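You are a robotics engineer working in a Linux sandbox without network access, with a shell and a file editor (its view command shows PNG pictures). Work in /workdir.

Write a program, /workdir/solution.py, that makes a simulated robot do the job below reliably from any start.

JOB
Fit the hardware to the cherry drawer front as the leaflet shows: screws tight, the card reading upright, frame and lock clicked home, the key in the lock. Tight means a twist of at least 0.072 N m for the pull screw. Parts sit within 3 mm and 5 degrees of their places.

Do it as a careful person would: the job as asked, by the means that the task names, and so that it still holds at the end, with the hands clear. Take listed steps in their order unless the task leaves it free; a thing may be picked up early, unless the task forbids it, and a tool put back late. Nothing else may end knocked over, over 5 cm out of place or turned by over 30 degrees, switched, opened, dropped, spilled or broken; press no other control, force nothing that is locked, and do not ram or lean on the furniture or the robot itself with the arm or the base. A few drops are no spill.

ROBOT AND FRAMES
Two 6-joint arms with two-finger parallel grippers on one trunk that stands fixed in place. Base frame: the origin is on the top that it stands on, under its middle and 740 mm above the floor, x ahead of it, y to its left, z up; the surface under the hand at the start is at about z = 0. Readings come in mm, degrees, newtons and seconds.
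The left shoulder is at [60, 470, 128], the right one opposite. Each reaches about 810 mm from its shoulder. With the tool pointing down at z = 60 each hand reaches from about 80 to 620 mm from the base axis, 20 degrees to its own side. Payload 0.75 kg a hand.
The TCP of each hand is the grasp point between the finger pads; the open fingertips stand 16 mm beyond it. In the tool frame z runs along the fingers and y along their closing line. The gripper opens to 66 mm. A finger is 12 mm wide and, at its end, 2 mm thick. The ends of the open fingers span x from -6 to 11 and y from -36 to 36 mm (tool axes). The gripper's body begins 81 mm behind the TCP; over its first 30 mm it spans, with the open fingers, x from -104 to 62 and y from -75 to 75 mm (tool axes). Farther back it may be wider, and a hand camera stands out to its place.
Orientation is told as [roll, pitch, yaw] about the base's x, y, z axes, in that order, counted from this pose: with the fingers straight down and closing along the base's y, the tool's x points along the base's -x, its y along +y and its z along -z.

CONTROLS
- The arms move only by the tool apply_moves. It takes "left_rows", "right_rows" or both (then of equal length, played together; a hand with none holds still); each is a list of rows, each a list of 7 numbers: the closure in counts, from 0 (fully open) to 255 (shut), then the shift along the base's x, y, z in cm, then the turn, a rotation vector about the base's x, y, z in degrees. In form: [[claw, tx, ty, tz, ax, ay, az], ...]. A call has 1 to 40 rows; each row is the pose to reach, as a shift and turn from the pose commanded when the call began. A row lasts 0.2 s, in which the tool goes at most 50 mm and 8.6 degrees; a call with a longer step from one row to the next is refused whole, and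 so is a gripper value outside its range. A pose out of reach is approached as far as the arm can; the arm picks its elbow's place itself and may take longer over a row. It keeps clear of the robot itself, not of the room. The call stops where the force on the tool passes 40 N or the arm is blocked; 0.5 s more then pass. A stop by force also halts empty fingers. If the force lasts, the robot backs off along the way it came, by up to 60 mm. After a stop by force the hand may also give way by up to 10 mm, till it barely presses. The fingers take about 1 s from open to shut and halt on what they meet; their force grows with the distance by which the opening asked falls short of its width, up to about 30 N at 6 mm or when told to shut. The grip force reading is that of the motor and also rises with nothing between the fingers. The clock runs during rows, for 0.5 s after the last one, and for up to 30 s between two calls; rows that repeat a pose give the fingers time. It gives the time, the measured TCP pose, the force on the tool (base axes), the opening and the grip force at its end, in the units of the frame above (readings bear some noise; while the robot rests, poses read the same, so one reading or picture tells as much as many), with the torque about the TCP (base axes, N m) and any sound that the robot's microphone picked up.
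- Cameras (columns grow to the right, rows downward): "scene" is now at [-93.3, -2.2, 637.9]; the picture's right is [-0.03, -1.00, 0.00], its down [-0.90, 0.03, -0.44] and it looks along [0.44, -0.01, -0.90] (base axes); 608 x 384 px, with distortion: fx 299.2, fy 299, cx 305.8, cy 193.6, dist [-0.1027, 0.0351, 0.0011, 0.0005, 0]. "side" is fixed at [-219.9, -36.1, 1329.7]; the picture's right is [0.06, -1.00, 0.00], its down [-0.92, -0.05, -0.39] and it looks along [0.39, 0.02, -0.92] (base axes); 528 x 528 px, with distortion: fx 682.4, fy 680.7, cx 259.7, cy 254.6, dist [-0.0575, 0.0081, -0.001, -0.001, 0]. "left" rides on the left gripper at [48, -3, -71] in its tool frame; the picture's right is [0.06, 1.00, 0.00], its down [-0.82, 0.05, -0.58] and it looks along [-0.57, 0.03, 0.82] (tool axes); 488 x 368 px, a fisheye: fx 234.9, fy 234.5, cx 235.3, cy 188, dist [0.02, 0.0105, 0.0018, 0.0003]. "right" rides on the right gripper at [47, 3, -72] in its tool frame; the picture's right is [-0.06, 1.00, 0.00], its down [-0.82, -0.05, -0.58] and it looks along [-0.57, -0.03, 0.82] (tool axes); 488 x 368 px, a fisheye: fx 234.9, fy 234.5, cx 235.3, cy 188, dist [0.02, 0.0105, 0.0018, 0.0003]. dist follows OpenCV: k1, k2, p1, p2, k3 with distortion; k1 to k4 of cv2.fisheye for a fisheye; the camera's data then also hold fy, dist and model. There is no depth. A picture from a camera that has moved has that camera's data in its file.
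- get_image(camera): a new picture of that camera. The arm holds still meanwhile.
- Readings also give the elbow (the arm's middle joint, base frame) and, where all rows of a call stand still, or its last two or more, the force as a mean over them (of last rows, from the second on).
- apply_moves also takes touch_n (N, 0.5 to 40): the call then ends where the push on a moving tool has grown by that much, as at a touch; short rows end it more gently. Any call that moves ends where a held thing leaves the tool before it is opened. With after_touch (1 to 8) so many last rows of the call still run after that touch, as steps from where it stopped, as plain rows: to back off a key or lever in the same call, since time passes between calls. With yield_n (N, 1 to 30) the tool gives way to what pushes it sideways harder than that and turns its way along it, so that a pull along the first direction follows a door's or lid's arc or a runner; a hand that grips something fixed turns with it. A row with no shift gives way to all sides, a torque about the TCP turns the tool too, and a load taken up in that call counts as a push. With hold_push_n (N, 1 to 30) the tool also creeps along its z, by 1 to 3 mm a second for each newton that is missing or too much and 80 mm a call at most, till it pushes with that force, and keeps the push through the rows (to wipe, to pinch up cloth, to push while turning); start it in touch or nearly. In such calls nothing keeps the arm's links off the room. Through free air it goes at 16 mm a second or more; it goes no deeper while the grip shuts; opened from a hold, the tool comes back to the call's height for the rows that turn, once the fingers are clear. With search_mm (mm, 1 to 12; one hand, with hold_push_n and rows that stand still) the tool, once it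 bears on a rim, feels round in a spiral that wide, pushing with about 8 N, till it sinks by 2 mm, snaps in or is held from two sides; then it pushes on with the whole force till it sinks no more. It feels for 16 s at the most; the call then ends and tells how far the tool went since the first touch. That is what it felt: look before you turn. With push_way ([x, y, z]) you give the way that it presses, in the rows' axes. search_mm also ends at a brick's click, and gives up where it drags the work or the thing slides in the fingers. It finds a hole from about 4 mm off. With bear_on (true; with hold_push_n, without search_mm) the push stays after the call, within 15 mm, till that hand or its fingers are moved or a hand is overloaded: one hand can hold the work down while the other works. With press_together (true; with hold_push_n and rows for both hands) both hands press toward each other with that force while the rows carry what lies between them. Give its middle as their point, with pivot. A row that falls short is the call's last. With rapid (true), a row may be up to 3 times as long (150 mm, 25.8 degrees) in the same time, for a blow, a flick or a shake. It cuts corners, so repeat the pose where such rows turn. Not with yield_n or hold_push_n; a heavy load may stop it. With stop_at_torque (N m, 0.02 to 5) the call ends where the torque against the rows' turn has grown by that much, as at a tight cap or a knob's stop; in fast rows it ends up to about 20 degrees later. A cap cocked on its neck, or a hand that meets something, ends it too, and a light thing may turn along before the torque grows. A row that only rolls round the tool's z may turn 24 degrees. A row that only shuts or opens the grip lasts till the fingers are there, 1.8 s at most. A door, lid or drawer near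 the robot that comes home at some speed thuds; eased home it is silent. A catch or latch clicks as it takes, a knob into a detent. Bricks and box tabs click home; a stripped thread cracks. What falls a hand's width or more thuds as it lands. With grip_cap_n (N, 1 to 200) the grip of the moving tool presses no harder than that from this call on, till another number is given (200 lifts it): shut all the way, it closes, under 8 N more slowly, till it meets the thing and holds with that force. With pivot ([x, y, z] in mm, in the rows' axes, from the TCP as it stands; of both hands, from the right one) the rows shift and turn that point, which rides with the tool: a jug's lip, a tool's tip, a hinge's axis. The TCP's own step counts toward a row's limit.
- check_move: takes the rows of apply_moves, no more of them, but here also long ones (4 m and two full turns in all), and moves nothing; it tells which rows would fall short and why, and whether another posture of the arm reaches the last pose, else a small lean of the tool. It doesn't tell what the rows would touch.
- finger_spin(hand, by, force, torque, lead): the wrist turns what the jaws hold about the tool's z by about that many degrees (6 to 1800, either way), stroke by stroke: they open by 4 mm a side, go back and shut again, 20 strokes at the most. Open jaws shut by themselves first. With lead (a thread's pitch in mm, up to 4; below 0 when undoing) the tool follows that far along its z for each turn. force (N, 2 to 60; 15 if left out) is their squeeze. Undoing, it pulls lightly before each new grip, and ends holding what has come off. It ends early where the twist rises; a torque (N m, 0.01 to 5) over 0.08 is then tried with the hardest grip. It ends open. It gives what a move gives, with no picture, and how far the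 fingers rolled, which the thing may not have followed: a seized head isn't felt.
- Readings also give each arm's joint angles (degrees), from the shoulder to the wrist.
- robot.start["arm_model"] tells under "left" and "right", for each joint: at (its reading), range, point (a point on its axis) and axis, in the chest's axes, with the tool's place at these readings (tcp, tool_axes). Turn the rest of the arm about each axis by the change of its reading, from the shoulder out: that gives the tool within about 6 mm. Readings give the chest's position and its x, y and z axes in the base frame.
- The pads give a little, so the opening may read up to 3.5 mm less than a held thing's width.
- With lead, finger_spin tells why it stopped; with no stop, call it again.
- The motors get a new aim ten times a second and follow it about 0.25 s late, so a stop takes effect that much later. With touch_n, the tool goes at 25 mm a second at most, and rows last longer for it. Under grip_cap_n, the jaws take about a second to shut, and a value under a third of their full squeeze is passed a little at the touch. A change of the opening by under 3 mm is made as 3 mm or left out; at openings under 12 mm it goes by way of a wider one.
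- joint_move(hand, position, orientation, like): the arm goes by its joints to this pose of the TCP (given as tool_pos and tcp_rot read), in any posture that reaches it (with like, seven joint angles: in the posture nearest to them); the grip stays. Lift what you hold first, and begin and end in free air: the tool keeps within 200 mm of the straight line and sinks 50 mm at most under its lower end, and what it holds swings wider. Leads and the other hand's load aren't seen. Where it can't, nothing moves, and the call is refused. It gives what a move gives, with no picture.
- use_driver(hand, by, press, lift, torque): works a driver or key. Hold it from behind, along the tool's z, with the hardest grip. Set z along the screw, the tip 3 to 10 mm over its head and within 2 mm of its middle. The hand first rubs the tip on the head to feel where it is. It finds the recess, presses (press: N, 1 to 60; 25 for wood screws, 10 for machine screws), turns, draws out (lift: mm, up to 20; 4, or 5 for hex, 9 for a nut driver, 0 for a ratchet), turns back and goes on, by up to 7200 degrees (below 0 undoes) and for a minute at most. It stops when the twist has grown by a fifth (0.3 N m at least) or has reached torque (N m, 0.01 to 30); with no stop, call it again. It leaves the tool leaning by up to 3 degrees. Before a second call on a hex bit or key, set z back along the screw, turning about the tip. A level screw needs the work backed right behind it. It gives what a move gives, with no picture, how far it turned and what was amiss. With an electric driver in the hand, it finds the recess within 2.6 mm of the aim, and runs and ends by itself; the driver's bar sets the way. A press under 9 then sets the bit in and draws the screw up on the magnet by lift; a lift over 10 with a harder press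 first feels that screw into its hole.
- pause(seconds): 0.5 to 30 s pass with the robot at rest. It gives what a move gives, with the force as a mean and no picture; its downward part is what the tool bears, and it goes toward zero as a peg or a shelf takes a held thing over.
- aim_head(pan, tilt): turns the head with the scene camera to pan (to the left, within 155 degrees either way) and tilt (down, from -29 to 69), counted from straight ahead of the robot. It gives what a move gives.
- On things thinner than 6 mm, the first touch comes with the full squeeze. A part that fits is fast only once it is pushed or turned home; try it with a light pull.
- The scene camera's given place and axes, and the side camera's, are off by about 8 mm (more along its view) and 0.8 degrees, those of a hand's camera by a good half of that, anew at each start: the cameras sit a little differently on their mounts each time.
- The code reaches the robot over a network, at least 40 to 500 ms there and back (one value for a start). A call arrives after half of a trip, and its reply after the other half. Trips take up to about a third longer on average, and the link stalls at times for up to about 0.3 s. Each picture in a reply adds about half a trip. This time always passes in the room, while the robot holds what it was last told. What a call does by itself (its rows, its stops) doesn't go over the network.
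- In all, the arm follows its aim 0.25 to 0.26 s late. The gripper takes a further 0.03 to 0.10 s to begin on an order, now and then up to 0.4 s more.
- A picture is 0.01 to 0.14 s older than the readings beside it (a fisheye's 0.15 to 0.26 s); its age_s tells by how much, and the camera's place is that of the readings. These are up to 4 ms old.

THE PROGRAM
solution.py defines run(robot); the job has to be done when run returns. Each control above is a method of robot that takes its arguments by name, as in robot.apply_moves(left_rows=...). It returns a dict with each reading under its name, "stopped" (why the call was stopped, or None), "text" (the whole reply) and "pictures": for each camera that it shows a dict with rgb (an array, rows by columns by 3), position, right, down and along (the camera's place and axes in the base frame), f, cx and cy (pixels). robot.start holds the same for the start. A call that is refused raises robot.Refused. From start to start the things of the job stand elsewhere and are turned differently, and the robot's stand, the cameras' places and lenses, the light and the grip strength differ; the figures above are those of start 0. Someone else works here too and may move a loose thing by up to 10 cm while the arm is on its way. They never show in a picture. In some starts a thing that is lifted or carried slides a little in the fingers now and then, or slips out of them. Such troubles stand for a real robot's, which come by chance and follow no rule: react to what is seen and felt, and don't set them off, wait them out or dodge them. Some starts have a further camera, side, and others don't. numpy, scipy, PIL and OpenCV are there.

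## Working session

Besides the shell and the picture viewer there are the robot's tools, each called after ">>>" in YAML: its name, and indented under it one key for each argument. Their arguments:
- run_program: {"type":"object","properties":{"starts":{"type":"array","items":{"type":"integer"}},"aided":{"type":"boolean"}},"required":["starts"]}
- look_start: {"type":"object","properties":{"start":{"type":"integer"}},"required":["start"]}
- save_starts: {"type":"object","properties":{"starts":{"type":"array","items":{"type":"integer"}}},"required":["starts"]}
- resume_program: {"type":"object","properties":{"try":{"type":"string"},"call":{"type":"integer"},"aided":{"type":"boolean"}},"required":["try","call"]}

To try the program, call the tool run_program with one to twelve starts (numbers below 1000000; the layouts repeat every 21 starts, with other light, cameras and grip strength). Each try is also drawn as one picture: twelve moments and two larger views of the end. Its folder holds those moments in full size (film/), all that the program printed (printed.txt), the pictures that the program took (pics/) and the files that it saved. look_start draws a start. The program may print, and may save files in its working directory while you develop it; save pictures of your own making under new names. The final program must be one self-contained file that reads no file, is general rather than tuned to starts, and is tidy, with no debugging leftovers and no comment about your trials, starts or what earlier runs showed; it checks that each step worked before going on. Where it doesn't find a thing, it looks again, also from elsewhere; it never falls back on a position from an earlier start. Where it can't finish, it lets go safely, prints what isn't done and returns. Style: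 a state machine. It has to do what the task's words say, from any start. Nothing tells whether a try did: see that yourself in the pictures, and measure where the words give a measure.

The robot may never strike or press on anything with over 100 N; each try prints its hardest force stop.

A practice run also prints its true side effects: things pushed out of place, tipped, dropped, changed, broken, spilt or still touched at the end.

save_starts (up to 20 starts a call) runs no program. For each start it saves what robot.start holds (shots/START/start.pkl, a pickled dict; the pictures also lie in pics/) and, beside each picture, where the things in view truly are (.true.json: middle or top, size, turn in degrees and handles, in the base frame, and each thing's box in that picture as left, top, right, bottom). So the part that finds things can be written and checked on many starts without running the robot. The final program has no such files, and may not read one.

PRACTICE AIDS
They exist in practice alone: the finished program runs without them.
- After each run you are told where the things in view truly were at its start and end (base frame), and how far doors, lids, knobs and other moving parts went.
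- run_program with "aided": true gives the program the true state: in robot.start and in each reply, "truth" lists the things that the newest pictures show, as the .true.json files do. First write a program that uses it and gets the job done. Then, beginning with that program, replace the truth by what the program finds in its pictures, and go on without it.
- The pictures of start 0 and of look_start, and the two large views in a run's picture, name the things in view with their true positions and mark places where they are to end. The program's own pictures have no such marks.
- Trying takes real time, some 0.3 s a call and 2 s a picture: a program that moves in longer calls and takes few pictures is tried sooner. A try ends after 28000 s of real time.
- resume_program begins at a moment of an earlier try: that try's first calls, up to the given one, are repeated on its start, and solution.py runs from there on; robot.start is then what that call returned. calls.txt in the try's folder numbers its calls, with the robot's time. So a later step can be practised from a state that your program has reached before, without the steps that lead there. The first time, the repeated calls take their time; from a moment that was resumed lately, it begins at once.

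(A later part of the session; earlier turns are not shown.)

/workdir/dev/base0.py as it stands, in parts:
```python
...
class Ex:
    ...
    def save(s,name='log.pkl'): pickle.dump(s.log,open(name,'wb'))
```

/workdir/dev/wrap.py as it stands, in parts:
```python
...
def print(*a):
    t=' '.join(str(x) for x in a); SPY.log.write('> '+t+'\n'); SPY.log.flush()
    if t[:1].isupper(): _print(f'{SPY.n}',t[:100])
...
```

```bash
cd /workdir && sed -n 300,540p src/70_job.py
```

```text
    def turn_front(self):
        """Swing the front round on the mat till both arms reach the places that they serve."""
        self.left.places, self.right.places = {}, {}
        self.survey(*LOOKS)
        surveyed, fronts = dict(self.places), {}
        for arm, yaw in ((self.left, 0), (self.right, 180)):
            x, y = PUSH_POINTS[arm.side]
            arm.claw = 0
            arm.go(hand_down(240, np.sign(y) * 230, 240, yaw),
                   arm.vantage(apply(surveyed['front'], (x * .8, y * .3, TOP)), yaw, 140), step=48)
            fronts[arm] = self.locate(arm, 'front', front_edges(), wide=True)
            arm.claw = 255
            beside = hand_down(*apply(fronts[arm], (x, y + np.sign(y) * 16, 7 + TIP)), yaw)
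            arm.go(shift(z=45) @ beside)
            arm.settle(shift(z=45) @ beside, 2, 2)
            arm.go(beside, step=20)
        middle = np.mean([T[:3, 3] for T in fronts.values()], 0)
        correction = shift(*(middle - surveyed['front'][:3, 3])[:2])
        surveyed = {name: correction @ T for name, T in surveyed.items()}
        states = plan_turn(surveyed, self.left, self.right)
        aims = {}
        for arm, front in fronts.items():
            x, y = PUSH_POINTS[arm.side]
            path = [hand_down(*p + (front[:3, 3] - middle)[:2], arm.T[2, 3], heading(arm.T))
                    for p in on_front(states, (x, y - np.sign(y) * 4))]
            aims[arm] = arm.aims([blend(A, B, f) for A, B in zip([arm.T] + path, path) for f in (.5, 1)])
        if play(aims):
            raise Trouble('the front did not slide')
        for arm in fronts:
            arm.places = dict(surveyed, front=planar(*states[-1]))
        backs = {arm: 12 * np.sign(PUSH_POINTS[arm.side][1]) * self.places['front'][:3, 1] for arm in fronts}
        play({arm: arm.aims([shift(*back[:2], z) @ arm.T for z in (0, 5, 20, 45, 70, 85)])
              for arm, back in backs.items()})
        self.park(self.right)
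        return 'choose'

    def choose(self):
        """Go on with the leaflet's next step."""
        self.loose, self.troubles = None, []
        for self.name in STEPS:
            if self.name not in self.done:
                other = self.right if self.arm is self.left else self.left
                if abs(other.T[1, 3]) < 300:
                    self.park(other)
                return 'take' if self.name in PARTS else 'fetch_driver'
        return 'finish'

    def pick_grasp(self, T):
        """The best of the part's grasps, if it stands at T, for the screwdrivers and the arm's joints."""
        arm, part = self.arm, self.part
        spins = range(0, 360, part.period if self.loose is not None or part.stand == 'screws' else 360)
        choices = [(planar(0, 0, spin), G, cost) for G, cost in part.grasps for spin in spins]

        def cost(choice):
            H = T @ choice[0] @ choice[1]
            gap = min(self.clearance(H), self.clearance(shift(z=50) @ H))
            body = norm(apply(H, (0, 0, -80))[:2] - arm.shoulder)
            return (choice[2] + 3 * max(18 - gap, 0) - .05 * min(gap, 60) + max(abs(arm.spin(H)) - 130, 0)
                    + abs(arm.spin(H)) / 100 + 3 * max(185 - body, 0))

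        ranked = [(spin, G) for spin, G, _ in sorted(choices, key=cost)
                  if self.loose is None or self.clearance(T @ spin @ G) > 0]
        if not ranked:
            raise Trouble(f'the {self.name} lies too close to the screwdrivers')
        inward = arm.shoulder - T[:2, 3]
        closer = shift(*5 * inward / norm(inward)) @ T
        spin, G = next(((spin, G) for spin, G in ranked[:10] if norm(inward) > 230 or arm.reaches(closer @ spin @ G)),
                       ranked[0])
        note('grasp gap', self.clearance(T @ spin @ G), 'spin', arm.spin(T @ spin @ G), G[:3, 3], rotvec(G[:3, :3] @ DOWN))
        return spin, G

    def find_part(self, spin, wide=False):
        """The part's pose, from a look at its stand or at where it has come to lie."""
        arm, part, view = self.arm, self.part, self.arm.look()
        pairs = [(view, moved(spin, part.edges))]
        if self.loose is None:
            T = self.locate(arm, part.stand, stand_edges(part.stand, self.done), wide, view) @ part.rest
            return T if self.name == 'key' else fit(pairs, T, (2, 2, .2, .1, .1, 1))[0]
        span = spaced(24, 2) if wide else spaced(8, 1)
        starts = self.loose, search(pairs, self.loose, span, span, yaws=spaced(6, 3), blur=1.5)
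        T, match = best(fit(pairs, T, part.lying) for T in starts)
        if match < .55:
            raise Trouble(f'the {self.name} is not where it lay')
        self.loose = T
        return T

    def seek(self):
        """Look round the place where the part was lost. The lock may lie any way up, so its colour has to tell it."""
        arm, part, lost = self.arm, self.part, self.loose
        arm.claw = 0
        for x, y, turn in ((0, 0, 45), (0, 0, 180), (110, 0, 180), (-110, 0, 180), (0, 110, 180), (0, -110, 180)):
            middle = planar(*lost[:2, 3] + (x, y), heading(lost), -part.body[:, 2].min())
            spots = [arm.vantage((*middle[:2, 3], 0), heading(arm.T) + yaw, height)
                     for height in (130, 190, 260) for yaw in (0, 90, -90, 180)]
            self.travel(arm, min(spots, key=lambda T: max(15 - self.clearance(T), abs(arm.spin(T)) - 140, 0)))
            if self.name == 'lock':
                T, match = find_steel(self.look_round(), middle[:3, 3], 100)
            else:
                T, match = hunt(self.look_round(), part.edges, middle, spaced(min(turn, part.period / 2), 5),
                                spaced(16 * part.long, 16), part.lying)
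            note('hunt', T[:3, 3], heading(T), np.degrees(T[:2, 2]), match)
            if match > .6:
                self.loose = T
                if part.flat and self.touches < TUCKS and self.near():
                    return 'stand_off'
                return 'gather' if self.name == 'lock' else 'take'
        raise Trouble(f'the {self.name} is nowhere to be seen')

    def pinch(self):
        """Lower the open fingers round the fallen lock, nearly to what it lies on, and lift it."""
        arm = self.arm
        arm.touch_down()
        note('touch', apply(arm.T, (0, 0, TIP)))
        arm.nudge((0, 0, 3.5))
        arm.grip(0, grip_cap_n=200)
        self.touches += 1
        note('width', arm.width)
        if arm.width < 10:
            raise Trouble('the fingers missed the lock')
        self.held = inv(arm.T) @ self.loose
        arm.go(shift(z=CARRY + TIP - arm.T[2, 3]) @ arm.T, step=20)

    def gather(self):
        """Pick the fallen lock up as it lies: first with the fingers closing along the front, then in other ways."""
        arm, yaw = self.arm, heading(self.places['front']) - 90 + 60 * (self.touches % 3)
        self.loose = self.spot_lock(self.look_down(yaw), TOP)
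        arm.aim_claw(48)
        arm.settle(hand_down(*self.loose[:2, 3], 65, yaw), 2, 3, lean=3)
        self.pinch()
        return 'set_down'

    def set_down(self):
        """Put the lock on the board's free spot, as upright as the hand can lean for it."""
        arm, place = self.arm, self.places['board'] @ CLEARING
        lean = np.clip(math.degrees(math.atan2(-self.held[0, 2], -self.held[2, 2])), -40, 40)
        yaw = arm.bearing(place @ grasp(0, 0)) + (90 if lean < -10 else -90)
        high = shift(*place[:2, 3]) @ grasp(0, CARRY, yaw, lean)
        arm.go(high, shift(z=-20) @ high)
        arm.touch_down()
        note('touch', lean, apply(arm.T, (0, 0, TIP)) - place[:3, 3])
        arm.grip(48)
        self.loose, self.held, arm.point = place, None, np.zeros(3)
        arm.go(high)
        if self.touches > TUCKS:
            raise Trouble('the lock does not stay upright')
        return 'stand_up'

    def stand_up(self):
        """See how the lock lies on the board. Unless it is upright, take it with the hand leaning toward its face."""
        arm = self.arm
        view = self.look_down(arm.bearing(arm.T))
        top = (self.locate(arm, 'board', stand_edges('board', self.done), True, view) @ CLEARING)[2, 3]
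        pairs = [(view, moved(shift(z=6), KEYHOLE))]
        T = search(pairs, self.spot_lock(view, top + 18), spaced(7, .7), spaced(7, .7), yaws=spaced(90, 10), blur=1)
        self.loose, match = fit(pairs, T, self.part.lying)
        note('keyhole', self.loose[:3, 3], heading(self.loose), match)
        if match > .9:
            return 'take'
        middle, fits = self.spot_lock(view, top + 11), []
        for lie in FALLEN:
            pairs = [(view, moved(lie, lock_outline((inv(middle @ lie) @ view.T)[:3, 3])))]
            T, match = fit(pairs, search(pairs, middle, spaced(7, 1), spaced(7, 1), blur=1.5), (3, 3, 1, 2, 2, 8))
            fits.append((T @ lie, match))
        self.loose, match = best(fits)
        middle = planar(*apply(self.loose, (0, 0, -4))[:2], heading(self.loose), top)
        goal = min(middle @ grasp(-3, 30, 0, -30), middle @ grasp(-3, 30, 180, 30), key=lambda T: abs(arm.spin(T)))
        note('fallen', middle[:3, 3], heading(self.loose), self.loose[:3, 2], match, 'spin', arm.spin(goal))
        arm.aim_claw(42)
        arm.go(shift(z=25) @ goal)
        arm.settle(goal, 1.5, 3, lean=3)
        self.pinch()
        return 'set_down'

    def take(self):
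        """Pick the part up."""
        arm, part, G = self.arm, self.part, None
        arm.point, arm.sounds = np.zeros(3), ''
        arm.aim_claw(part.width + (18 if self.loose is None else 10))
        T = self.places[part.stand] @ part.rest if self.loose is None else self.loose
        for _ in range(2):
            last, (spin, G) = G, self.pick_grasp(T)
            if G is not last:
                self.travel(arm, shift(z=80) @ T @ spin @ G)
                T, turn = self.find_part(spin, wide=True), spin
        if self.loose is not None and self.name != 'lock':
            # The open fingertips go no deeper than to touch what it lies on.
            tips = apply(G, FINGERTIPS)[:, 2].min()
            G = shift(z=max((-.7 if part.flat else .2) + 7 * abs((T @ turn)[2, 1]) - tips, 0)) @ G
        for height in (40, 14):
            arm.go(T @ turn @ shift(z=height) @ G, step=25)
            T = self.find_part(turn)
        arm.settle(T @ turn @ shift(z=4) @ G, 1, 1.5)
        within = .5 if part.width < 10 else .8
        for _ in range(3):
            arm.settle(T @ turn @ G, within, .5, 7)
            T = self.find_part(turn)
            note('grasp', (inv(T @ turn @ G) @ arm.T)[:3, 3])
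            if abs((inv(T @ turn @ G) @ arm.T)[1, 3]) < 1.5 * within:
                break
        self.grasped = inv(arm.T) @ T @ turn
        self.grasped[1, 3] -= apply(self.grasped, G[:3, 3])[1]
        arm.grip(0, grip_cap_n=CARD_GRIP if self.name == 'card' else 200)
        note('width', arm.width)
        if not self.gripping():
            raise Trouble(f'the fingers missed the {self.name}')
        self.held, self.touches = self.grasped, 0
        return 'lift'

    def lift(self):
        """Draw the part off its stand. A screw that jams in its light block is set down again."""
        arm, low = self.arm, self.arm.T
        for rise in (6, 12):
            arm.nudge((0, 0, rise))
        view = self.feel()
        if self.part.stand == 'screws' and self.loose is None:
            block = self.places['screws']
            stayed, came = (fit([(view, STANDS['screws'])], T, NEAR) for T in (block, arm.T @ inv(low) @ block))
            if came[1] > max(stayed[1] + .15, .8):
                arm.go(low, step=10)
                self.held = None
                raise Trouble(f'the {self.name} is jammed in its block')
        arm.go(shift(z=CARRY - apply(arm.T, [arm.point, *FINGERTIPS])[:, 2].min()) @ arm.T)
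        self.feel()
        return 'carry'

    def over_home(self, height):
        """The hand's pose that has the held part this high over its place."""
        return self.target() @ shift(z=height) @ inv(self.held)

    def carry(self):
        arm = self.arm
        self.travel(arm, arm.reachable(self.over_home(max(self.part.entry, self.lowest()) + CARRY - TOP), 25))
        self.sight(wide=True)
        arm.go(self.over_home(self.part.entry + 17), step=25)
        self.sight()
        return 'lay' if self.part.flat else 'insert'

    def align(self, height, within=.3):
        """Bring the held part this high over its place, looking after every correction."""
        arm = self.arm
```

```bash
cd /workdir && python3 dev/lg.py 85 start=110 from=470 to=505 all=1 w=170; cat dev/show.py; cat dev/lk.py
```

```text
##### 085_start110
470 777.4 mv [] l [258.2 331.7 48.3] [-0.1 2.6 -94.6] F[6.1 -3.1 -7.3] w22.6 g27.9
 686:1.00 687:1.00 688:.38> held [ 0.1 0.0 -0.3] [-0.1 0.2 0.0] 1.0
472 779.4 mv [] l [257.4 332.8 99.5] [-0.6 3.1 -94.6] F[-0.7 1.8 -6.5] w22.6 g27.9
 689:.95 690:.95 691:.36> held [ 0.1 0.0 -0.4] [-0.0 0.2 -0.1 ] 0.9
=== carry lock @473 t=779.4
474 784.8 mv [] l [379.5 26.4 107.6] [2.3 -1.5 5.2] F[3.1 -5.0 2.1] w34.7 g0.0
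> truth [380. 26. 108.] [('drawer lock' [370.0 33.0 34.0] 4.0 0) ('screw block' [283.0 -301.0 15.0] -97.0 0) ('tool block' [442.0 -351.0 35.0] -94.0 0)]
> Trouble in carry: sim drop 1 at 0.8
=== recover lock @474 t=784.8
475 786.0 mv [('grip_cap_n' 200)] l [379.6 26.2 107.5] [2.2 -1.5 5.2] F[5.1 -7.6 3.4] w44.5 g0.0
476 787.8 mv [] l [379.4 27.3 129.5] [2.5 -1.5 5.3] F[9.8 -13.1 5.3] w44.5 g0.0
=== seek lock @476 t=787.8
477 789.3 mv [] l [367.3 30.1 121.3] [2.9 -0.4 5.2] F[14.4 -21.3 4.5] w65.5 g0.0
> hunt [389.6 44.0 18. ] -0.0 [0. 0.] 0.4
479 790.9 mv [] l [364.0 29.7 120.6] [3.3 -0.1 5.1] F[7.1 -10.4 1.1] w65.5 g0.0
> hunt [391.6 42.0 18. ] -0.0 [0. 0.] 0.4
481 792.9 mv [] l [429.7 79.9 122.0] [2.9 -0.6 5.2] F[16.8 -17.7 4.1] w65.5 g0.0
> hunt [445.6 -53.9 18. ] -0.0 [0. 0.] 0.0
483 795.6 mv [] l [257.4 29.5 124.5] [3.0 0.0 5.2] F[0.1 2.1 -3.9] w65.5 g0.0
> hunt [297.6 52.0 18. ] -0.0 [0. 0.] 0.0
485 798.2 mv [] l [365.6 137.0 125.0] [2.8 -0.6 5.7] F[10.2 -13.8 1.8] w65.5 g0.0
> hunt [459.6 220.0 18. ] -0.0 [0. 0.] 0.1
487 800.5 mv [] l [321.9 -1.1 129.8] [2.4 -0.6 5.2] F[5.6 -11.6 5.4] w65.5 g0.1
> hunt [445.6 -67.9 18. ] -0.0 [0. 0.] 0.1
> truth [322. -1. 130.] [('drawer lock' [370.0 33.0 34.0] 4.0 0) ('screw block' [283.0 -301.0 15.0] -97.0 0) ('tool block' [442.0 -351.0 35.0] -94.0 0)]
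> Trouble in seek: the lock is nowhere to be seen
=== recover lock @488 t=800.5
489 801.7 mv [('grip_cap_n' 200)] l [321.9 -1.1 129.6] [2.4 -0.6 5.2] F[5.6 -10.4 4.9] w65.5 g0.0
490 803.1 mv [] l [322.1 -1.4 133.7] [2.2 -0.7 5.2] F[-4.3 7.2 -2.0] w65.5 g0.1
=== seek lock @490 t=803.1
491 804.7 mv [] l [364.6 28.6 124.3] [2.6 -0.5 4.8] F[0.7 0.2 -3.6] w65.5 g0.1
> hunt [391.6 44.0 18. ] -0.0 [0. 0.] 0.5
493 806.3 mv [] l [367.6 30.8 123.1] [2.4 -0.6 4.8] F[15.3 -20.9 4.8] w65.5 g0.2
> hunt [389.6 42.0 18. ] -0.0 [0. 0.] 0.3
495 808.2 mv [] l [427.5 77.3 130.3] [2.5 -0.7 5.1] F[-0.9 1.0 -1.9] w65.5 g0.0
> hunt [439.6 -65.9 18. ] -0.0 [0. 0.] 0.1
497 810.8 mv [] l [259.1 27.8 124.3] [2.5 -0.4 5.3] F[-0.7 0.6 -3.6] w65.5 g0.1
> hunt [361.6 58.0 18. ] -0.0 [0. 0.] 0.0
499 813.4 mv [] l [367.8 136.3 122.1] [2.7 -1.0 5.3] F[1.5 -3.0 -2.7] w65.5 g0.0
> hunt [459.6 222.0 18. ] -0.0 [0. 0.] 0.1
501 815.7 mv [] l [319.3 1.8 134.7] [1.9 -0.9 5.0] F[7.2 -12.4 5.8] w65.5 g0.0
> hunt [439.6 10.0 18. ] -0.0 [0. 0.] 0.1
> truth [319. 2. 135.] [('drawer lock' [370.0 33.0 34.0] 4.0 0) ('screw block' [283.0 -301.0 15.0] -97.0 0) ('tool block' [442.0 -351.0 35.0] -94.0 0)]
> Trouble in seek: the lock is nowhere to be seen
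=== recover lock @502 t=815.7
503 816.9 mv [('grip_cap_n' 200)] l [319.3 1.9 134.5] [1.9 -0.9 5.0] F[5.9 -10.8 5.1] w65.5 g0.1
=== seek lock @503 t=816.9
504 818.5 mv [] l [367.3 27.6 130.1] [2.2 -0.9 5.0] F[-2.5 3.9 -2.4] w65.5 g0.0
> hunt [391.6 44.0 18. ] -0.0 [0. 0.] 0.5
"""show.py run n n n ... [sc=1] [cols=3] [crop=x,y,w,h] [raw=1] [g=gamma]"""
from lib import *
a=dict(x.split('=') for x in sys.argv[1:] if '=' in x); ns=[x for x in sys.argv[1:] if '=' not in x]; sc=float(a.get('sc',1)); ims=[]; lab=[]
for n in ns[1:]:
    r,n=n.split(':') if ':' in n else (ns[0],n)
    pairs,T,sp,T2,m=loadfit(r,int(n)); v,M=pairs[-1]; im=draw(v,T2,None if 'raw' in a else M,sc,float(a.get('g',1)),'raw' not in a)
    if 'crop' in a: x,y,w,h=map(float,a['crop'].split(',')); im=crop(im,(x,y),w,h,sc)
    ims.append(im); lab.append('%s:%s %.2f'%(r,n,m))
mont(ims,int(a.get('cols',3)),labels=lab)
"""lk.py run.start [from] [to]: states, notes and the lock's true pose"""
from lib import *
import re
r=sys.argv[1]; lo=int(sys.argv[2]) if len(sys.argv)>2 else 0; hi=int(sys.argv[3]) if len(sys.argv)>3 else 9999
tr={}; last=None
for n,k,kw,o in replies(*r.split('.')):
    for t in o.get('truth') or []:
        if t['name']=='drawer lock': tr[n]=t
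n=0; on=False
for l in open(rundir(r)+'/log.txt'):
    m=re.match(r'(\d+) ',l)
    if m:
        n=int(m[1])
        if n in tr and lo<=n<=hi:
            t=tr[n]; s=(t['centre'],t['yaw'],t['tilt'])
            if on and (last is None or norm(np.subtract(s[0],last[0]))>2.5 or abs(s[2]-last[2])>3): print('   TRUE',n,*s); last=s
        if 'stopped in' in l and 'touch' not in l and lo<=n<=hi: print('  ',l[:150])
    if not lo<=n<=hi: continue
    if l.startswith('==='):
        w=l.split(); on=w[1] in('seek','gather','stand_up','set_down','take','recover') and w[2]=='lock'
        if w[2]=='lock' and w[1] not in('lift','let_go','move_on','choose'): print(w[1],'@'+w[5])
    elif l.startswith('>') and on and not re.match('> (lean|grasp gap|truth|held)',l): print('   ',re.sub(' +',' ',re.sub(r'(\.\d\d)\d+',r'\1',l[2:150])).strip())
```

```bash
cd /workdir && ls runs/085_start110/pics | tail -50 | head -12; cat src/30_survey.py; python3 dev/lk.py 85.114 490; grep -n "FALLEN\|CLEARING\|KEYHOLE" -A3 src/40_models.py src/45_parts.py | head -60
```

```text
566_left.json
566_left.png
569_left.json
569_left.png
571_left.json
571_left.png
573_left.json
573_left.png
575_left.json
575_left.png
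578_left.json
578_left.png


# ---------------------------------------------------------------- finding things by colour

# Colours as log(R/B), log(R/G) and log brightness, each less that of the mat.
COLOURS = {'mat': (0, 0, 0), 'cherry': (1.11, .61, .1), 'walnut': (.73, .36, -.23), 'white': (.5, .25, .8),
           'tan': (1.07, .44, .2), 'brass': (1.6, .45, .3), 'red': (1.65, 1.2, 0), 'black': (.47, .24, -1.1)}

FAR = 540       # small things are not sought beyond this x, where the leaflet stands


def frame_of(colour, z, w, h, band, x=0, weight=1):
    """Four patches round a w by h rectangle that should not have this colour."""
    return ([(colour, -weight / 4, z, x, s * (h + band) / 2, w, band) for s in (-1, 1)]
            + [(colour, -weight / 4, z, x + s * (w + band) / 2, 0, band, h) for s in (-1, 1)])


# How each thing looks from above: patches of (colour, weight, height, x, y, width, depth).
LOOKS = {
    'front': [('cherry', 1, 19, 0, 0, 340, 144)] + frame_of('cherry', 19, 346, 150, 30),
    'board': [('walnut', 1, 16, 0, 0, 190, 240), ('white', .3, 27, 0, -26, 150, 28), ('brass', .5, 22, 0, 62, 120, 100)]
    + frame_of('walnut', 16, 196, 246, 30),
    'screws': [('tan', 1, 30, 0, 0, 50, 80), ('white', -1, 30, 0, 0, 50, 80)] + frame_of('tan', 30, 62, 92, 12),
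    'card': [('white', .6, 32, 0, -5, 76, 28), ('red', .6, 32, 0, 14, 76, 10)] + frame_of('white', 32, 80, 42, 12),
    'driver': [('red', .3, 220, 0, 0, 36, 36), ('red', .3, 110, 0, 0, 30, 30), ('brass', .2, 180, 84, 0, 20, 20),
               ('brass', .2, 120, 84, 0, 16, 16), ('tan', .5, 70, 42, 0, 190, 70)]
    + frame_of('red', 226, 46, 46, 12, 0, .5) + frame_of('tan', 70, 190, 70, 12, 42, .5),
}


def tint(rgb):
    logs = np.log(np.maximum(rgb, 0) + 8)
    return np.stack([logs[..., 0] - logs[..., 2], logs[..., 0] - logs[..., 1], logs.mean(-1)], -1)


def mat_tint(view):
    """The colour of the mat in this picture: the bluest part of the working area."""
    rgb, seen = view.top_view(np.eye(4), np.arange(80, 480, 4.), np.arange(-560, 560, 4.), 0)
    tints = tint(rgb)[seen]
    return np.median(tints[tints[:, 0] < np.percentile(tints[:, 0], 35)], 0)


def colour_maps(view, mat):
    """For each known colour, how surely each pixel has it."""
    metric = np.array([[1 / .2, -.5 / .05, 0], [0, 1 / .05, 0], [0, 0, 1 / .35]])
    tints = (tint(view.image) - mat) @ metric
    far = np.stack([((tints - np.array(c) @ metric) ** 2).sum(-1) for c in COLOURS.values()])
    near = np.exp(-.5 * (far - far.min(0))).astype(np.float32)
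    return dict(zip(COLOURS, near / near.sum(0)))


def spot(view, maps, patches, area=(70, 580, -520, 520), cell=4., yaws=range(-180, 180, 5)):
    """The place and turn at which these patches best match the picture, and how well."""
    xs, ys = np.arange(area[0], area[1], cell), np.arange(area[2], area[3], cell)
    X, Y = np.meshgrid(xs, ys, indexing='ij')
    layers = {}
    for colour, _, z, *_ in patches:
        uv = view.pixels(np.eye(4), np.stack([X, Y, np.full(X.shape, float(z))], -1))
        layers[colour, z] = view.sample(uv, maps[colour], cv2.INTER_LINEAR) * view.sees(uv)
    half = int(max(math.hypot(abs(x) + w / 2, abs(y) + h / 2) for *_, x, y, w, h in patches) / cell) + 1
    grid = np.stack(np.meshgrid(*[np.arange(-half, half + 1) * cell] * 2, indexing='ij'), -1)
    found = []
    for yaw in yaws:
        local = grid @ rotation((0, 0, yaw))[:2, :2]
        kernels = dict.fromkeys(layers, 0)
        for colour, weight, z, x, y, w, h in patches:
            inside = np.clip((np.array([w, h]) / 2 - abs(local - (x, y))) / cell + .5, 0, 1).prod(-1)
            kernels[colour, z] = kernels[colour, z] + weight * inside / inside.sum()
        score = sum(cv2.filter2D(layers[k], -1, kernels[k], borderType=cv2.BORDER_CONSTANT) for k in layers)
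        i, j = np.unravel_index(score.argmax(), score.shape)
        found.append((planar(xs[i], ys[j], yaw), score[i, j]))
    return best(found)


def find_steel(view, point, span):
    """Where a small steel thing lies round this point, at its height, and how well it stands out."""
    tints, (x, y, z) = tint(view.image), point
    seen = tints[view.hidden == 0]
    tints = tints - np.median(seen[seen[:, 0] <= np.percentile(seen[:, 0], 12)], 0)
    steel = np.float32((abs(tints[..., 0] - .45) < .16) & (tints[..., 2] > -.5))
    patches = [('steel', 1, z, 0, 0, 14, 14)] + frame_of('steel', z, 34, 34, 8, weight=2)
    T, score = spot(view, {'steel': steel}, patches, (x - span, min(x + span, FAR), y - span, y + span), 2, (0,))
    return shift(z=z) @ T, score
carry @492
recover @493
   TRUE 494 [373.0, 89.0, 12.0] -3.0 180
seek @495
    hunt [378.66 95.66 18. ] -0.0 [0. 0.] 0.97
gather @497
    steel [377.66 90.66 19. ] 1.0
    touch [377.5 90.44 0.6 ]
   TRUE 503 [376.0, 89.0, 12.0] -2.0 180
    width 22.9
   TRUE 504 [377.0, 89.0, 78.0] -2.0 180
set_down @504
   TRUE 505 [489.0, 348.0, 60.0] -19.0 179
   TRUE 506 [490.0, 349.0, 28.0] -19.0 180
    touch -0.32 [-0.68 1.51 3.11]
stand_up @508
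    steel [486.9 349.33 33.73] 1.0
    keyhole [483.98 355.1 33.73] 20.00 0.55
    steel [490.98 346.1 26.73] 1.0
    fallen [493.53 348.67 15.73] 8.56 [ 0.01 -0.01 -1. ] 0.72 spin 19.65
    touch [490.41 349.43 45.49]
    width 0.0
    Trouble in stand_up: the fingers missed the lock
recover @515
seek @517
    hunt [493.56 354.64 18. ] -0.0 [0. 0.] 0.98
gather @519
    steel [492.56 347.64 19. ] 1.0
    touch [494.92 346.83 16.3 ]
   TRUE 525 [491.0, 345.0, 28.0] -20.0 180
    width 22.3
   TRUE 526 [491.0, 345.0, 77.0] -20.0 179
set_down @526
   TRUE 527 [494.0, 344.0, 62.0] -156.0 179
   TRUE 528 [490.0, 346.0, 28.0] -156.0 179
    touch -0.36 [-2.84 1.72 3.48]
stand_up @530
    steel [487.34 347.09 33.66] 1.0
    keyhole [488.62 352.93 33.67] 21.12 0.72
    steel [491.62 343.93 26.66] 1.0
    fallen [493.69 346.24 15.66] 3.54 [ 0.02 -0.02 -1. ] 0.72 spin 15.75
    touch [491.14 347.82 45.84]
    width 0.0
    Trouble in stand_up: the fingers missed the lock
recover @538
seek @540
    hunt [499.78 352.18 18. ] -0.0 [0. 0.] 0.84
gather @542
    steel [492.78 347.18 19. ] 1.0
    touch [491.96 347.13 16.6 ]
    width 22.3
   TRUE 549 [488.0, 347.0, 74.0] -155.0 179
set_down @549
   TRUE 550 [495.0, 345.0, 58.0] 129.0 179
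   TRUE 551 [491.0, 346.0, 28.0] 129.0 179
    touch -1.35 [-2.02 2.45 7.04]
stand_up @553
    steel [489.49 347.23 33.53] 1.0
    keyhole [486.1 352.59 33.53] 20.55 0.66
    steel [493.1 347.59 26.53] 1.0
    fallen [494.9 345.91 15.53] 5.18 [ 0.01 0.01 -1. ] 0.66 spin 17.11
    touch [493.05 346.62 45.03]
    width 0.0
    Trouble in stand_up: the fingers missed the lock
recover @560
seek @562
    hunt [496.94 351.95 18. ] -0.0 [0. 0.] 0.95
gather @564
    steel [487.94 338.95 19. ] 1.0
    touch [489.43 338.83 16.3 ]
    width 22.3
   TRUE 571 [489.0, 346.0, 77.0] 129.0 180
set_down @571
   TRUE 572 [495.0, 351.0, 62.0] 112.0 180
   TRUE 573 [496.0, 350.0, 28.0] 111.0 180
    touch 0.06 [ 0.56 -0.78 3.57]
stand_up @575
    steel [493.38 348.93 33.71] 1.0
    keyhole [487.14 353.39 33.71] 69.29 0.5
    steel [496.14 348.39 26.71] 1.0
    fallen [500.01 350.43 15.71] 7.58 [ 0. 0.01 -1. ] 0.6 spin 18.52
    touch [497.43 349.62 19.4 ]
    width 22.6
   TRUE 583 [495.0, 349.0, 77.0] 111.0 179
set_down @583
   TRUE 584 [495.0, 352.0, 53.0] -12.0 110
   TRUE 585 [494.0, 351.0, 31.0] -12.0 110
    touch 40.0 [-0.17 -0.01 12.97]
   TRUE 586 [494.0, 361.0, 26.0] -17.0 76
stand_up @587
    steel [495.57 365.26 33.64] 0.99
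    keyhole [498.9 372.09 33.64] -1.81 0.38
    steel [495.9 367.09 26.64] 0.99
    fallen [496.06 359.74 15.64] -104.17 [-0.24 -0.94 0.26] 0.66 spin -76.94
    touch [499.11 363.02 18.05]
   TRUE 597 [497.0, 359.0, 27.0] -13.0 80
    width 21.7
   TRUE 598 [497.0, 359.0, 77.0] -13.0 80
set_down @598
   TRUE 599 [492.0, 351.0, 52.0] -27.0 12
   TRUE 600 [492.0, 350.0, 29.0] -27.0 11
    touch 40.0 [-0.52 -0.52 11.83]
   TRUE 601 [491.0, 353.0, 28.0] -7.0 0
    Trouble in set_down: the lock does not stay upright
recover @602
seek @604
    hunt [484.1 342.75 18. ] -0.0 [0. 0.] 0.93
gather @606
    steel [489.1 343.75 19. ] 0.89
    touch [489.74 343.17 50.5 ]
    width 0.0
    Trouble in gather: the fingers missed the lock
recover @612
seek @614
    hunt [491.1 341.75 18. ] -0.0 [0. 0.] 0.96
gather @616
    steel [496.1 348.75 19. ] 0.93
    touch [496.81 349.02 16.7 ]
    width 19.8
   TRUE 623 [490.0, 352.0, 77.0] -7.0 0
set_down @623
   TRUE 624 [495.0, 349.0, 60.0] -83.0 0
   TRUE 625 [495.0, 349.0, 28.0] -83.0 1
    touch -0.02 [ 0.75 -1.37 3.06]
    Trouble in set_down: the lock does not stay upright
recover @627
seek @629
    hunt [490.1 342.75 18. ] -0.0 [0. 0.] 0.93
gather @631
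    steel [501.1 355.75 19. ] 0.90
    touch [502.65 353.76 16.4 ]
    width 19.8
   TRUE 638 [494.0, 350.0, 77.0] -83.0 0
set_down @638
   TRUE 639 [495.0, 351.0, 62.0] 141.0 1
   TRUE 640 [494.0, 352.0, 28.0] 141.0 1
    touch -0.31 [-0.61 -0.39 2.76]
    Trouble in set_down: the lock does not stay upright
give_up @642
finish @644
src/45_parts.py:61:KEYHOLE = rectangle(0, 0, 0, 7.45, 2.4, (6, 3), DARK)
src/45_parts.py:62:LOCK_FACE = np.vstack([circle(0, 0, 0, 10.67, 28, ANY), KEYHOLE])
src/45_parts.py-63-PARTS = {
src/45_parts.py-64-    'plate': Part('board', shift(0, -26, 24), shift(0, PULL_ROW, TOP - .4), .4, 28, [(grasp(-16, -5), 0)],
src/45_parts.py-65-                  box((-75, 75), (-14, 14), (0, 3)),
--
src/45_parts.py:106:CLEARING = shift(0, 62, 16)     # a free spot on the board, where a fallen lock is stood up
src/45_parts.py:107:FALLEN = [planar(0, 0, yaw) @ pose(rotation((0, tilt, 0))) @ shift(z=6)         # how it may lie about its middle
src/45_parts.py-108-          for tilt, yaws in ((79, range(0, 360, 15)), (180, (0,))) for yaw in yaws]
src/45_parts.py-109-
src/45_parts.py-110-
```

```bash
cd /workdir && python3 - <<'E'
from PIL import Image
import glob
fs=sorted(glob.glob('runs/085_start110/pics/47[89]_left.png')+glob.glob('runs/085_start110/pics/48[0-9]_left.png'))[:4]
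print(fs)
ims=[Image.open(f) for f in fs]
W=Image.new('RGB',(488*2,368*2))
for i,im in enumerate(ims): W.paste(im,(488*(i%2),368*(i//2)))
W.save('/tmp/m.png')
E
python3 dev/lg.py 85 start=114 from=508 to=516 all=1 w=220; grep -n "def touch_down" -A14 src/50_arm.py
```

```text
['runs/085_start110/pics/483_left.png', 'runs/085_start110/pics/487_left.png', 'runs/085_start110/pics/489_left.png']
##### 085_start114
508 857.9 mv [] l [487.6 346.7 83.9] [-1.7 0.5 -106.1] F[0.8 0.3 -2.5] w47.7 g0.0
=== stand_up lock @508 t=857.9
509 862.8 mv [] l [492.8 344.7 91.4] [-0.1 0.7 -16.5] F[2.1 -0.3 -1.2] w65.7 g0.1
 648:1.00> steel [486.9 349.3 33.7] 1.0
 649:.56> keyhole [483.9 355.1 33.7] 20.0 0.5
> steel [490.9 346.1 26.7] 1.0
 650:.38 651:.34 652:.36 653:.30 654:.26 655:.24 656:.32 657:.34 658:.34 659:.28 660:.32 661:.44 662:.38 663:.32 664:.34 665:.32 666:.36 667:.34 668:.32 669:.30 670:.34 671:.34 672:.34 673:.38 674:.72> fallen [493.5 348.6 15.7] 8.5 [ 0.0 -0.0 -1. ] 0.7 spin 19.6
511 866.8 mv [] l [498.3 350.4 83.4] [0.0 31.2 8.7] F[0.3 0.2 -1.3] w41.9 g0.1
512 868.6 mv [] l [499.5 350.1 59.3] [-0.3 30.8 8.6] F[-7.3 1.6 -1.2] w41.9 g0.0
513 869.8 mv [('touch_n' 12)] l [498.4 350.7 59.3] [-0.1 31.2 8.6] F[-22.0 4.6 -3.2] w41.9 g0.1 stopped in row 2 (left hand): the force on the tool changed by as much as was asked; the commanded pose now lies on the row'
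> touch [490.4 349.4 45.4]
514 871.9 mv [] l [497.8 350.7 63.2] [0.0 31.6 8.5] F[-2.0 -0.1 -1.2] w41.9 g0.1
515 873.5 mv [('grip_cap_n' 200)] l [497.9 350.8 63.3] [-0.1 31.6 8.5] F[-1.0 0.3 0.1] w0.0 g18.7
> width 0.0
> truth [498. 351. 63.] [('drawer lock' [489.0 349.0 28.0] -19.0 180) ('tool block' [403.0 -259.0 35.0] -80.0 0) ('screw block' [143.0 -179.0 15.0] -113.0 0)]
> Trouble in stand_up: the fingers missed the lock
=== recover lock @515 t=873.5
516 874.8 mv [('grip_cap_n' 200)] l [497.9 351.4 63.3] [0.1 31.5 8.5] F[-6.7 1.6 -1.9] w9.9 g0.0
177:    def touch_down(self):
178-        """Lower the hand till it, or what it holds, meets something."""
179-        goal = shift(z=-6 - apply(self.T, (0, 0, TIP))[2]) @ self.T
180-        play({self: self.aims(self.stretch(self.T, goal, 10))}, touch_n=12)
181-
182-    def bend(self):
183-        """Draw the hand in by its joints if the arm is all but stretched, as rows may not get it out of there."""
184-        if self.spare(self.T) < 25:
185-            position = self.T[:3, 3] + rotation((0, 0, self.bearing(self.T))) @ (-50, 0, 15)
186-            self.read(self.robot.joint_move(hand=self.side, position=position.tolist(),
187-                                            orientation=self.reply[self.side + '_tcp_rot'],
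188-                                            like=self.reply[self.side + '_joint angles']))
189-
190-    def nudge(self, move, free=False):
191-        """Move the working point straight by a few mm. Rows that turn are followed coarsely, so these only
```

View /tmp/m.png

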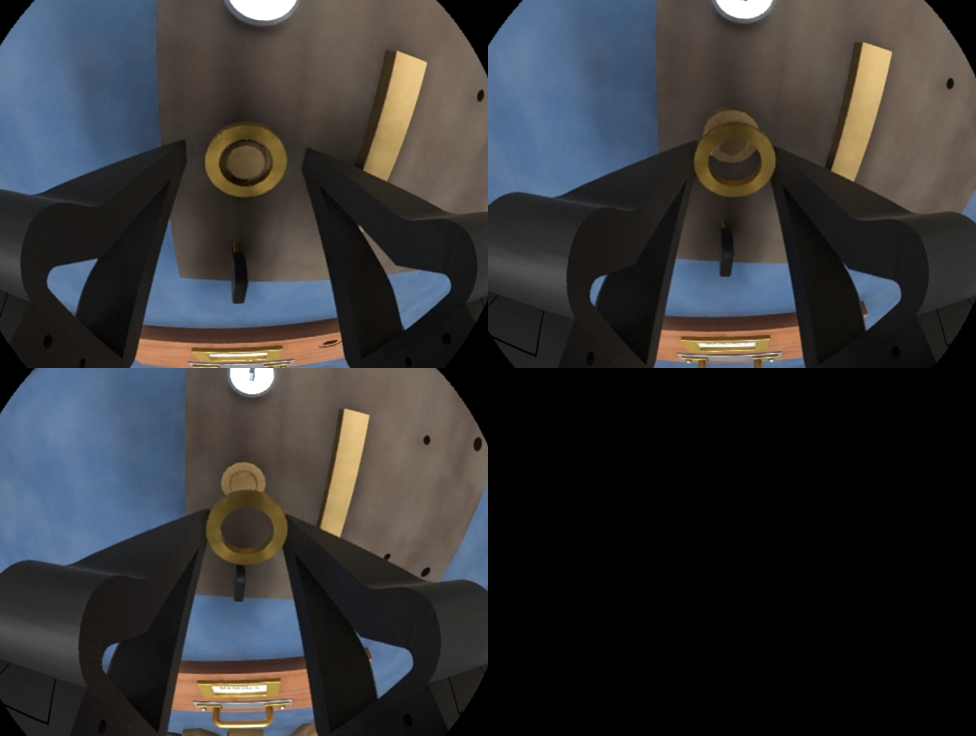

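```bash
cd /workdir && python3 - <<'E'
from PIL import Image
import glob
fs=sorted(glob.glob('runs/085_start110/pics/*_left.png'))[-7:-3]
print(fs)
ims=[Image.open(f) for f in fs]
W=Image.new('RGB',(488*2,368*2))
for i,im in enumerate(ims): W.paste(im,(488*(i%2),368*(i//2)))
W.save('/tmp/m.png')
E
sed -n 1,200p src/50_arm.py
```

```text
['runs/085_start110/pics/606_left.png', 'runs/085_start110/pics/609_left.png', 'runs/085_start110/pics/611_left.png', 'runs/085_start110/pics/613_left.png']


# ---------------------------------------------------------------- arms

JOINTS = [0, 1, 3, 4, 5, 6]                     # the readings' third joint is fixed
STIFFNESS = np.array([1.9, 2.6, 4.3, .6, 1.6, .3])      # N m for each degree by which a joint trails its aim
PLAY = np.array([.18, .95, .44, .17, .25, .14])          # degrees by which friction lets it trail
PLAY_OUT = np.array([0, .002, .0003, 0, 0, 0])          # how that grows for each mm of reach beyond 400
DROOP = np.array([0, -.003, 0, 0, 0, 0])                # degrees that the arm's own weight takes, for each mm
TRUST = np.array([.15, .4, .3, .3, .16, .3])             # weight of a torque reading against the aim as commanded
SHIFTS = box(*[spaced(.8, .1)] * 3)
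CLAW_STEP = .259                                        # mm by which the fingers close for each count
WRIST = (0, 0, -200)                                    # the wrist's centre in tool axes


class Trouble(Exception):
    """A step did not work."""


class Arm:
    """One arm: its kinematics, its newest readings and its moves."""

    def __init__(self, robot, side):
        model, chest = robot.start['arm_model'][side], np.array(robot.start['chest position'])
        self.robot, self.side, self.claw, self.sounds = robot, side, 0, ''
        self.zero = np.array(model['at'])[JOINTS]
        self.points = np.array(model['point'])[JOINTS] + chest
        self.axes = np.array(model['axis'])[JOINTS]
        self.axes /= norm(self.axes, axis=1)[:, None]
        u, _, vt = np.linalg.svd(np.array(model['tool_axes']).T)
        self.tool = pose(u @ vt, model['tcp'] + chest)
        self.shoulder = self.points[0, :2]
        self.point = np.zeros(3)    # the point that is steered, in tool axes
        self.load = 0.              # newtons that the hand carries
        self.lean = np.eye(3)       # the turn from the hand's orientation as read to that as seen
        self.leans = {}             # what that was at the newest look at each thing
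        self.places = {}            # newest pose of each thing on the table, as this arm finds it
        self.read(robot.start)
        self.eye = inv(self.T) @ View(robot.start['pictures'][side]).T      # the camera in tool axes

    def read(self, reply):
        roll, pitch, yaw = reply[self.side + '_tcp_rot']
        R = rotation((0, 0, yaw)) @ rotation((0, pitch, 0)) @ rotation((roll, 0, 0)) @ DOWN
        self.T = pose(self.lean @ R, reply[self.side + '_tool_pos'])
        self.q = self.solve(self.as_read(self.T), np.array(reply[self.side + '_joint angles'])[JOINTS])
        self.width = reply[self.side + '_grip_width']
        self.reply = reply
        self.sounds += reply.get('heard') or ''
        force = reply.get(self.side + '_mean force', reply[self.side + '_contact_force'])
        self.aim = self.q + self.droop(self.T) - self.give(self.q, WRIST, force, reply[self.side + '_moment'])

    def as_read(self, T):
        return pose(self.lean.T @ T[:3, :3], T[:3, 3])

    def tilt(self, R):
        """Take the hand to be turned by R from what was thought. Returns the correction."""
        fix = turned(R, self.T[:3, 3])
        self.lean, self.T = R @ self.lean, fix @ self.T
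        return fix

    def level(self, T):
        """Correct the hand's orientation by a level thing that it sees at T. Returns the correction."""
        return self.tilt(rotation(np.degrees(np.cross(T[:3, 2], (0, 0, 1)))))

    def forward(self, q):
        """The tool's pose at these joint angles, and its change for a degree of each."""
        T, axes, points = np.eye(4), [], []
        for axis, point, angle in zip(self.axes, self.points, q - self.zero):
            axes.append(T[:3, :3] @ axis)
            points.append(apply(T, point))
            T = T @ turned(rotation(axis * angle), point)
        T = T @ self.tool
        return T, np.vstack([np.radians(np.cross(axes, T[:3, 3] - points)).T, np.transpose(axes)])

    def rates(self, q, point):
        """How a point of the tool shifts, and how the tool turns, for a degree of each joint."""
        T, J = self.forward(q)
        return J[:3] + np.radians(np.cross(J[3:].T, T[:3, :3] @ point)).T, J[3:]

    def give(self, q, point, force, moment=(0, 0, 0)):
        """By how many degrees the joints give under a force at a point of the tool."""
        shifts, turns = self.rates(q, point)
        return (np.degrees(shifts.T @ force) / 1000 + turns.T @ moment) / STIFFNESS

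    def solve(self, goal, q):
        for _ in range(15):
            T, J = self.forward(q)
            error = np.r_[goal[:3, 3] - T[:3, 3], rotvec(goal[:3, :3] @ T[:3, :3].T)]
            if norm(error) < .01:
                break
            step = np.linalg.solve(J.T @ J + 1e-4 * np.eye(6), J.T @ error)
            q = q + step / max(1, abs(step).max() / 20)
        return q

    def wrist(self, T):
        """The wrist's centre, counted from the shoulder."""
        return apply(self.as_read(T), WRIST) - self.points[1]

    def reach(self, T):
        return norm(self.wrist(T)[:2])

    def bearing(self, T):
        x, y, _ = self.wrist(T)
        return math.degrees(math.atan2(y, x))

    def spare(self, T):
        """How much farther out the hand could go at this height."""
        return math.sqrt(max(606 ** 2 - self.wrist(T)[2] ** 2, 0)) - self.reach(T)

    def reachable(self, T, margin=6):
        """The pose, leaned about the fingertips as far as it takes to bring the wrist within reach."""
        axis = rotation((0, 0, self.bearing(T)))[:, 1]
        return turned(rotation(axis * np.clip(self.spare(T) - margin, -60, 0) / 3.7), apply(T, (0, 0, TIP))) @ T

    def spin(self, T):
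        """The last joint's angle for a hand that points down at T."""
        return wrap(heading(T) - self.bearing(T))

    def stretch(self, A, B, step):
        """Poses from A to B, slow at both ends, turning the way that the last joint can."""
        turn = wrap(heading(B) - heading(A))
        turn += 360 * round((self.spin(B) - self.spin(A) - turn) / 360)
        level = pose(rotation((0, 0, -turn)) @ B[:3, :3], B[:3, 3])
        count = int(1.5 * max(norm(B[:3, 3] - A[:3, 3]) / step, abs(turn) / 7.5,
                              norm(rotvec(level[:3, :3] @ A[:3, :3].T)) / 5)) + 2
        poses = []
        for f in np.arange(1, count + 1) / count:
            f = f * f * (3 - 2 * f)
            T = blend(A, level, f)
            poses.append(pose(rotation((0, 0, turn * f)) @ T[:3, :3], T[:3, 3]))
        return poses

    def droop(self, T):
        return DROOP * self.reach(T)

    def band(self, q, T):
        """The middle and half the width of the range in which aims, counted from q, leave the joints at rest."""
        sag = self.give(q, WRIST, (0, 0, -self.load - .5))
        return self.droop(T) - sag, PLAY + PLAY_OUT * (self.reach(T) - 400) + abs(sag) / 5

    def aims(self, poses):
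        """What to command so that the tool follows these poses: each joint is led by its friction's
        share, and eased back at the end so that it stays put."""
        q, lead, aims = self.q, np.zeros(6), [self.forward(self.aim)[0]]
        for T in map(self.reachable, poses):
            ahead = self.solve(self.as_read(T), q)
            middle, half = self.band(ahead, T)
            q, lead = ahead, np.clip(lead + 8 * (ahead - q), -.8 * half, .8 * half)
            last, aim = aims[-1], self.forward(q + middle + lead)[0]
            count = int(max(norm(aim[:3, 3] - last[:3, 3]) / 49, norm(rotvec(aim[:3, :3] @ last[:3, :3].T)) / 8.4)) + 1
            aims += [blend(last, aim, (i + 1) / count) for i in range(count)]
        return aims[1:] + [aims[-1], self.forward(q + middle)[0]]

    def go(self, *goals, step=36):
        poses = [self.T]
        for goal in goals:
            poses += self.stretch(poses[-1], goal, step)
        for tries_left in (2, 1, 0):
            try:
                return self.send(self.aims(poses[1:]))
            except Trouble:
                # In an arm that is all but stretched, the joints' friction alone can read as a stopping force.
                if not tries_left or self.spare(self.T) > 35:
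                    raise
                poses = poses[np.argmin([norm(self.miss(T)) for T in poses[:-1]]):]

    def send(self, aims):
        stopped = play({self: aims})
        if stopped:
            raise Trouble(f'the {self.side} arm was stopped: ' + stopped.split(';')[0])

    def rise(self, height):
        """Lift the hand by this much, or as far as it gets."""
        if height > 0:
            play({self: self.aims(self.stretch(self.T, shift(z=height) @ self.T, 12))})

    def touch_down(self):
        """Lower the hand till it, or what it holds, meets something."""
        goal = shift(z=-6 - apply(self.T, (0, 0, TIP))[2]) @ self.T
        play({self: self.aims(self.stretch(self.T, goal, 10))}, touch_n=12)

    def bend(self):
        """Draw the hand in by its joints if the arm is all but stretched, as rows may not get it out of there."""
        if self.spare(self.T) < 25:
            position = self.T[:3, 3] + rotation((0, 0, self.bearing(self.T))) @ (-50, 0, 15)
            self.read(self.robot.joint_move(hand=self.side, position=position.tolist(),
                                            orientation=self.reply[self.side + '_tcp_rot'],
                                            like=self.reply[self.side + '_joint angles']))

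    def nudge(self, move, free=False):
        """Move the working point straight by a few mm. Rows that turn are followed coarsely, so these only
        shift: each is the shift that, by the joints' play, brings the point nearest to its way.
        In free air, the outcome also tells where the aims lie."""
        middle, half = self.band(self.q, self.T)
        rates, way = self.rates(self.q, self.point)[0], inv(self.forward(self.q)[1])[:, :3]
        start, aim, gone = self.q, self.aim - middle - self.q, np.zeros(6)

        def eased():
            return np.linalg.lstsq(way / half[:, None], (gone - aim) / half, rcond=None)[0]
```

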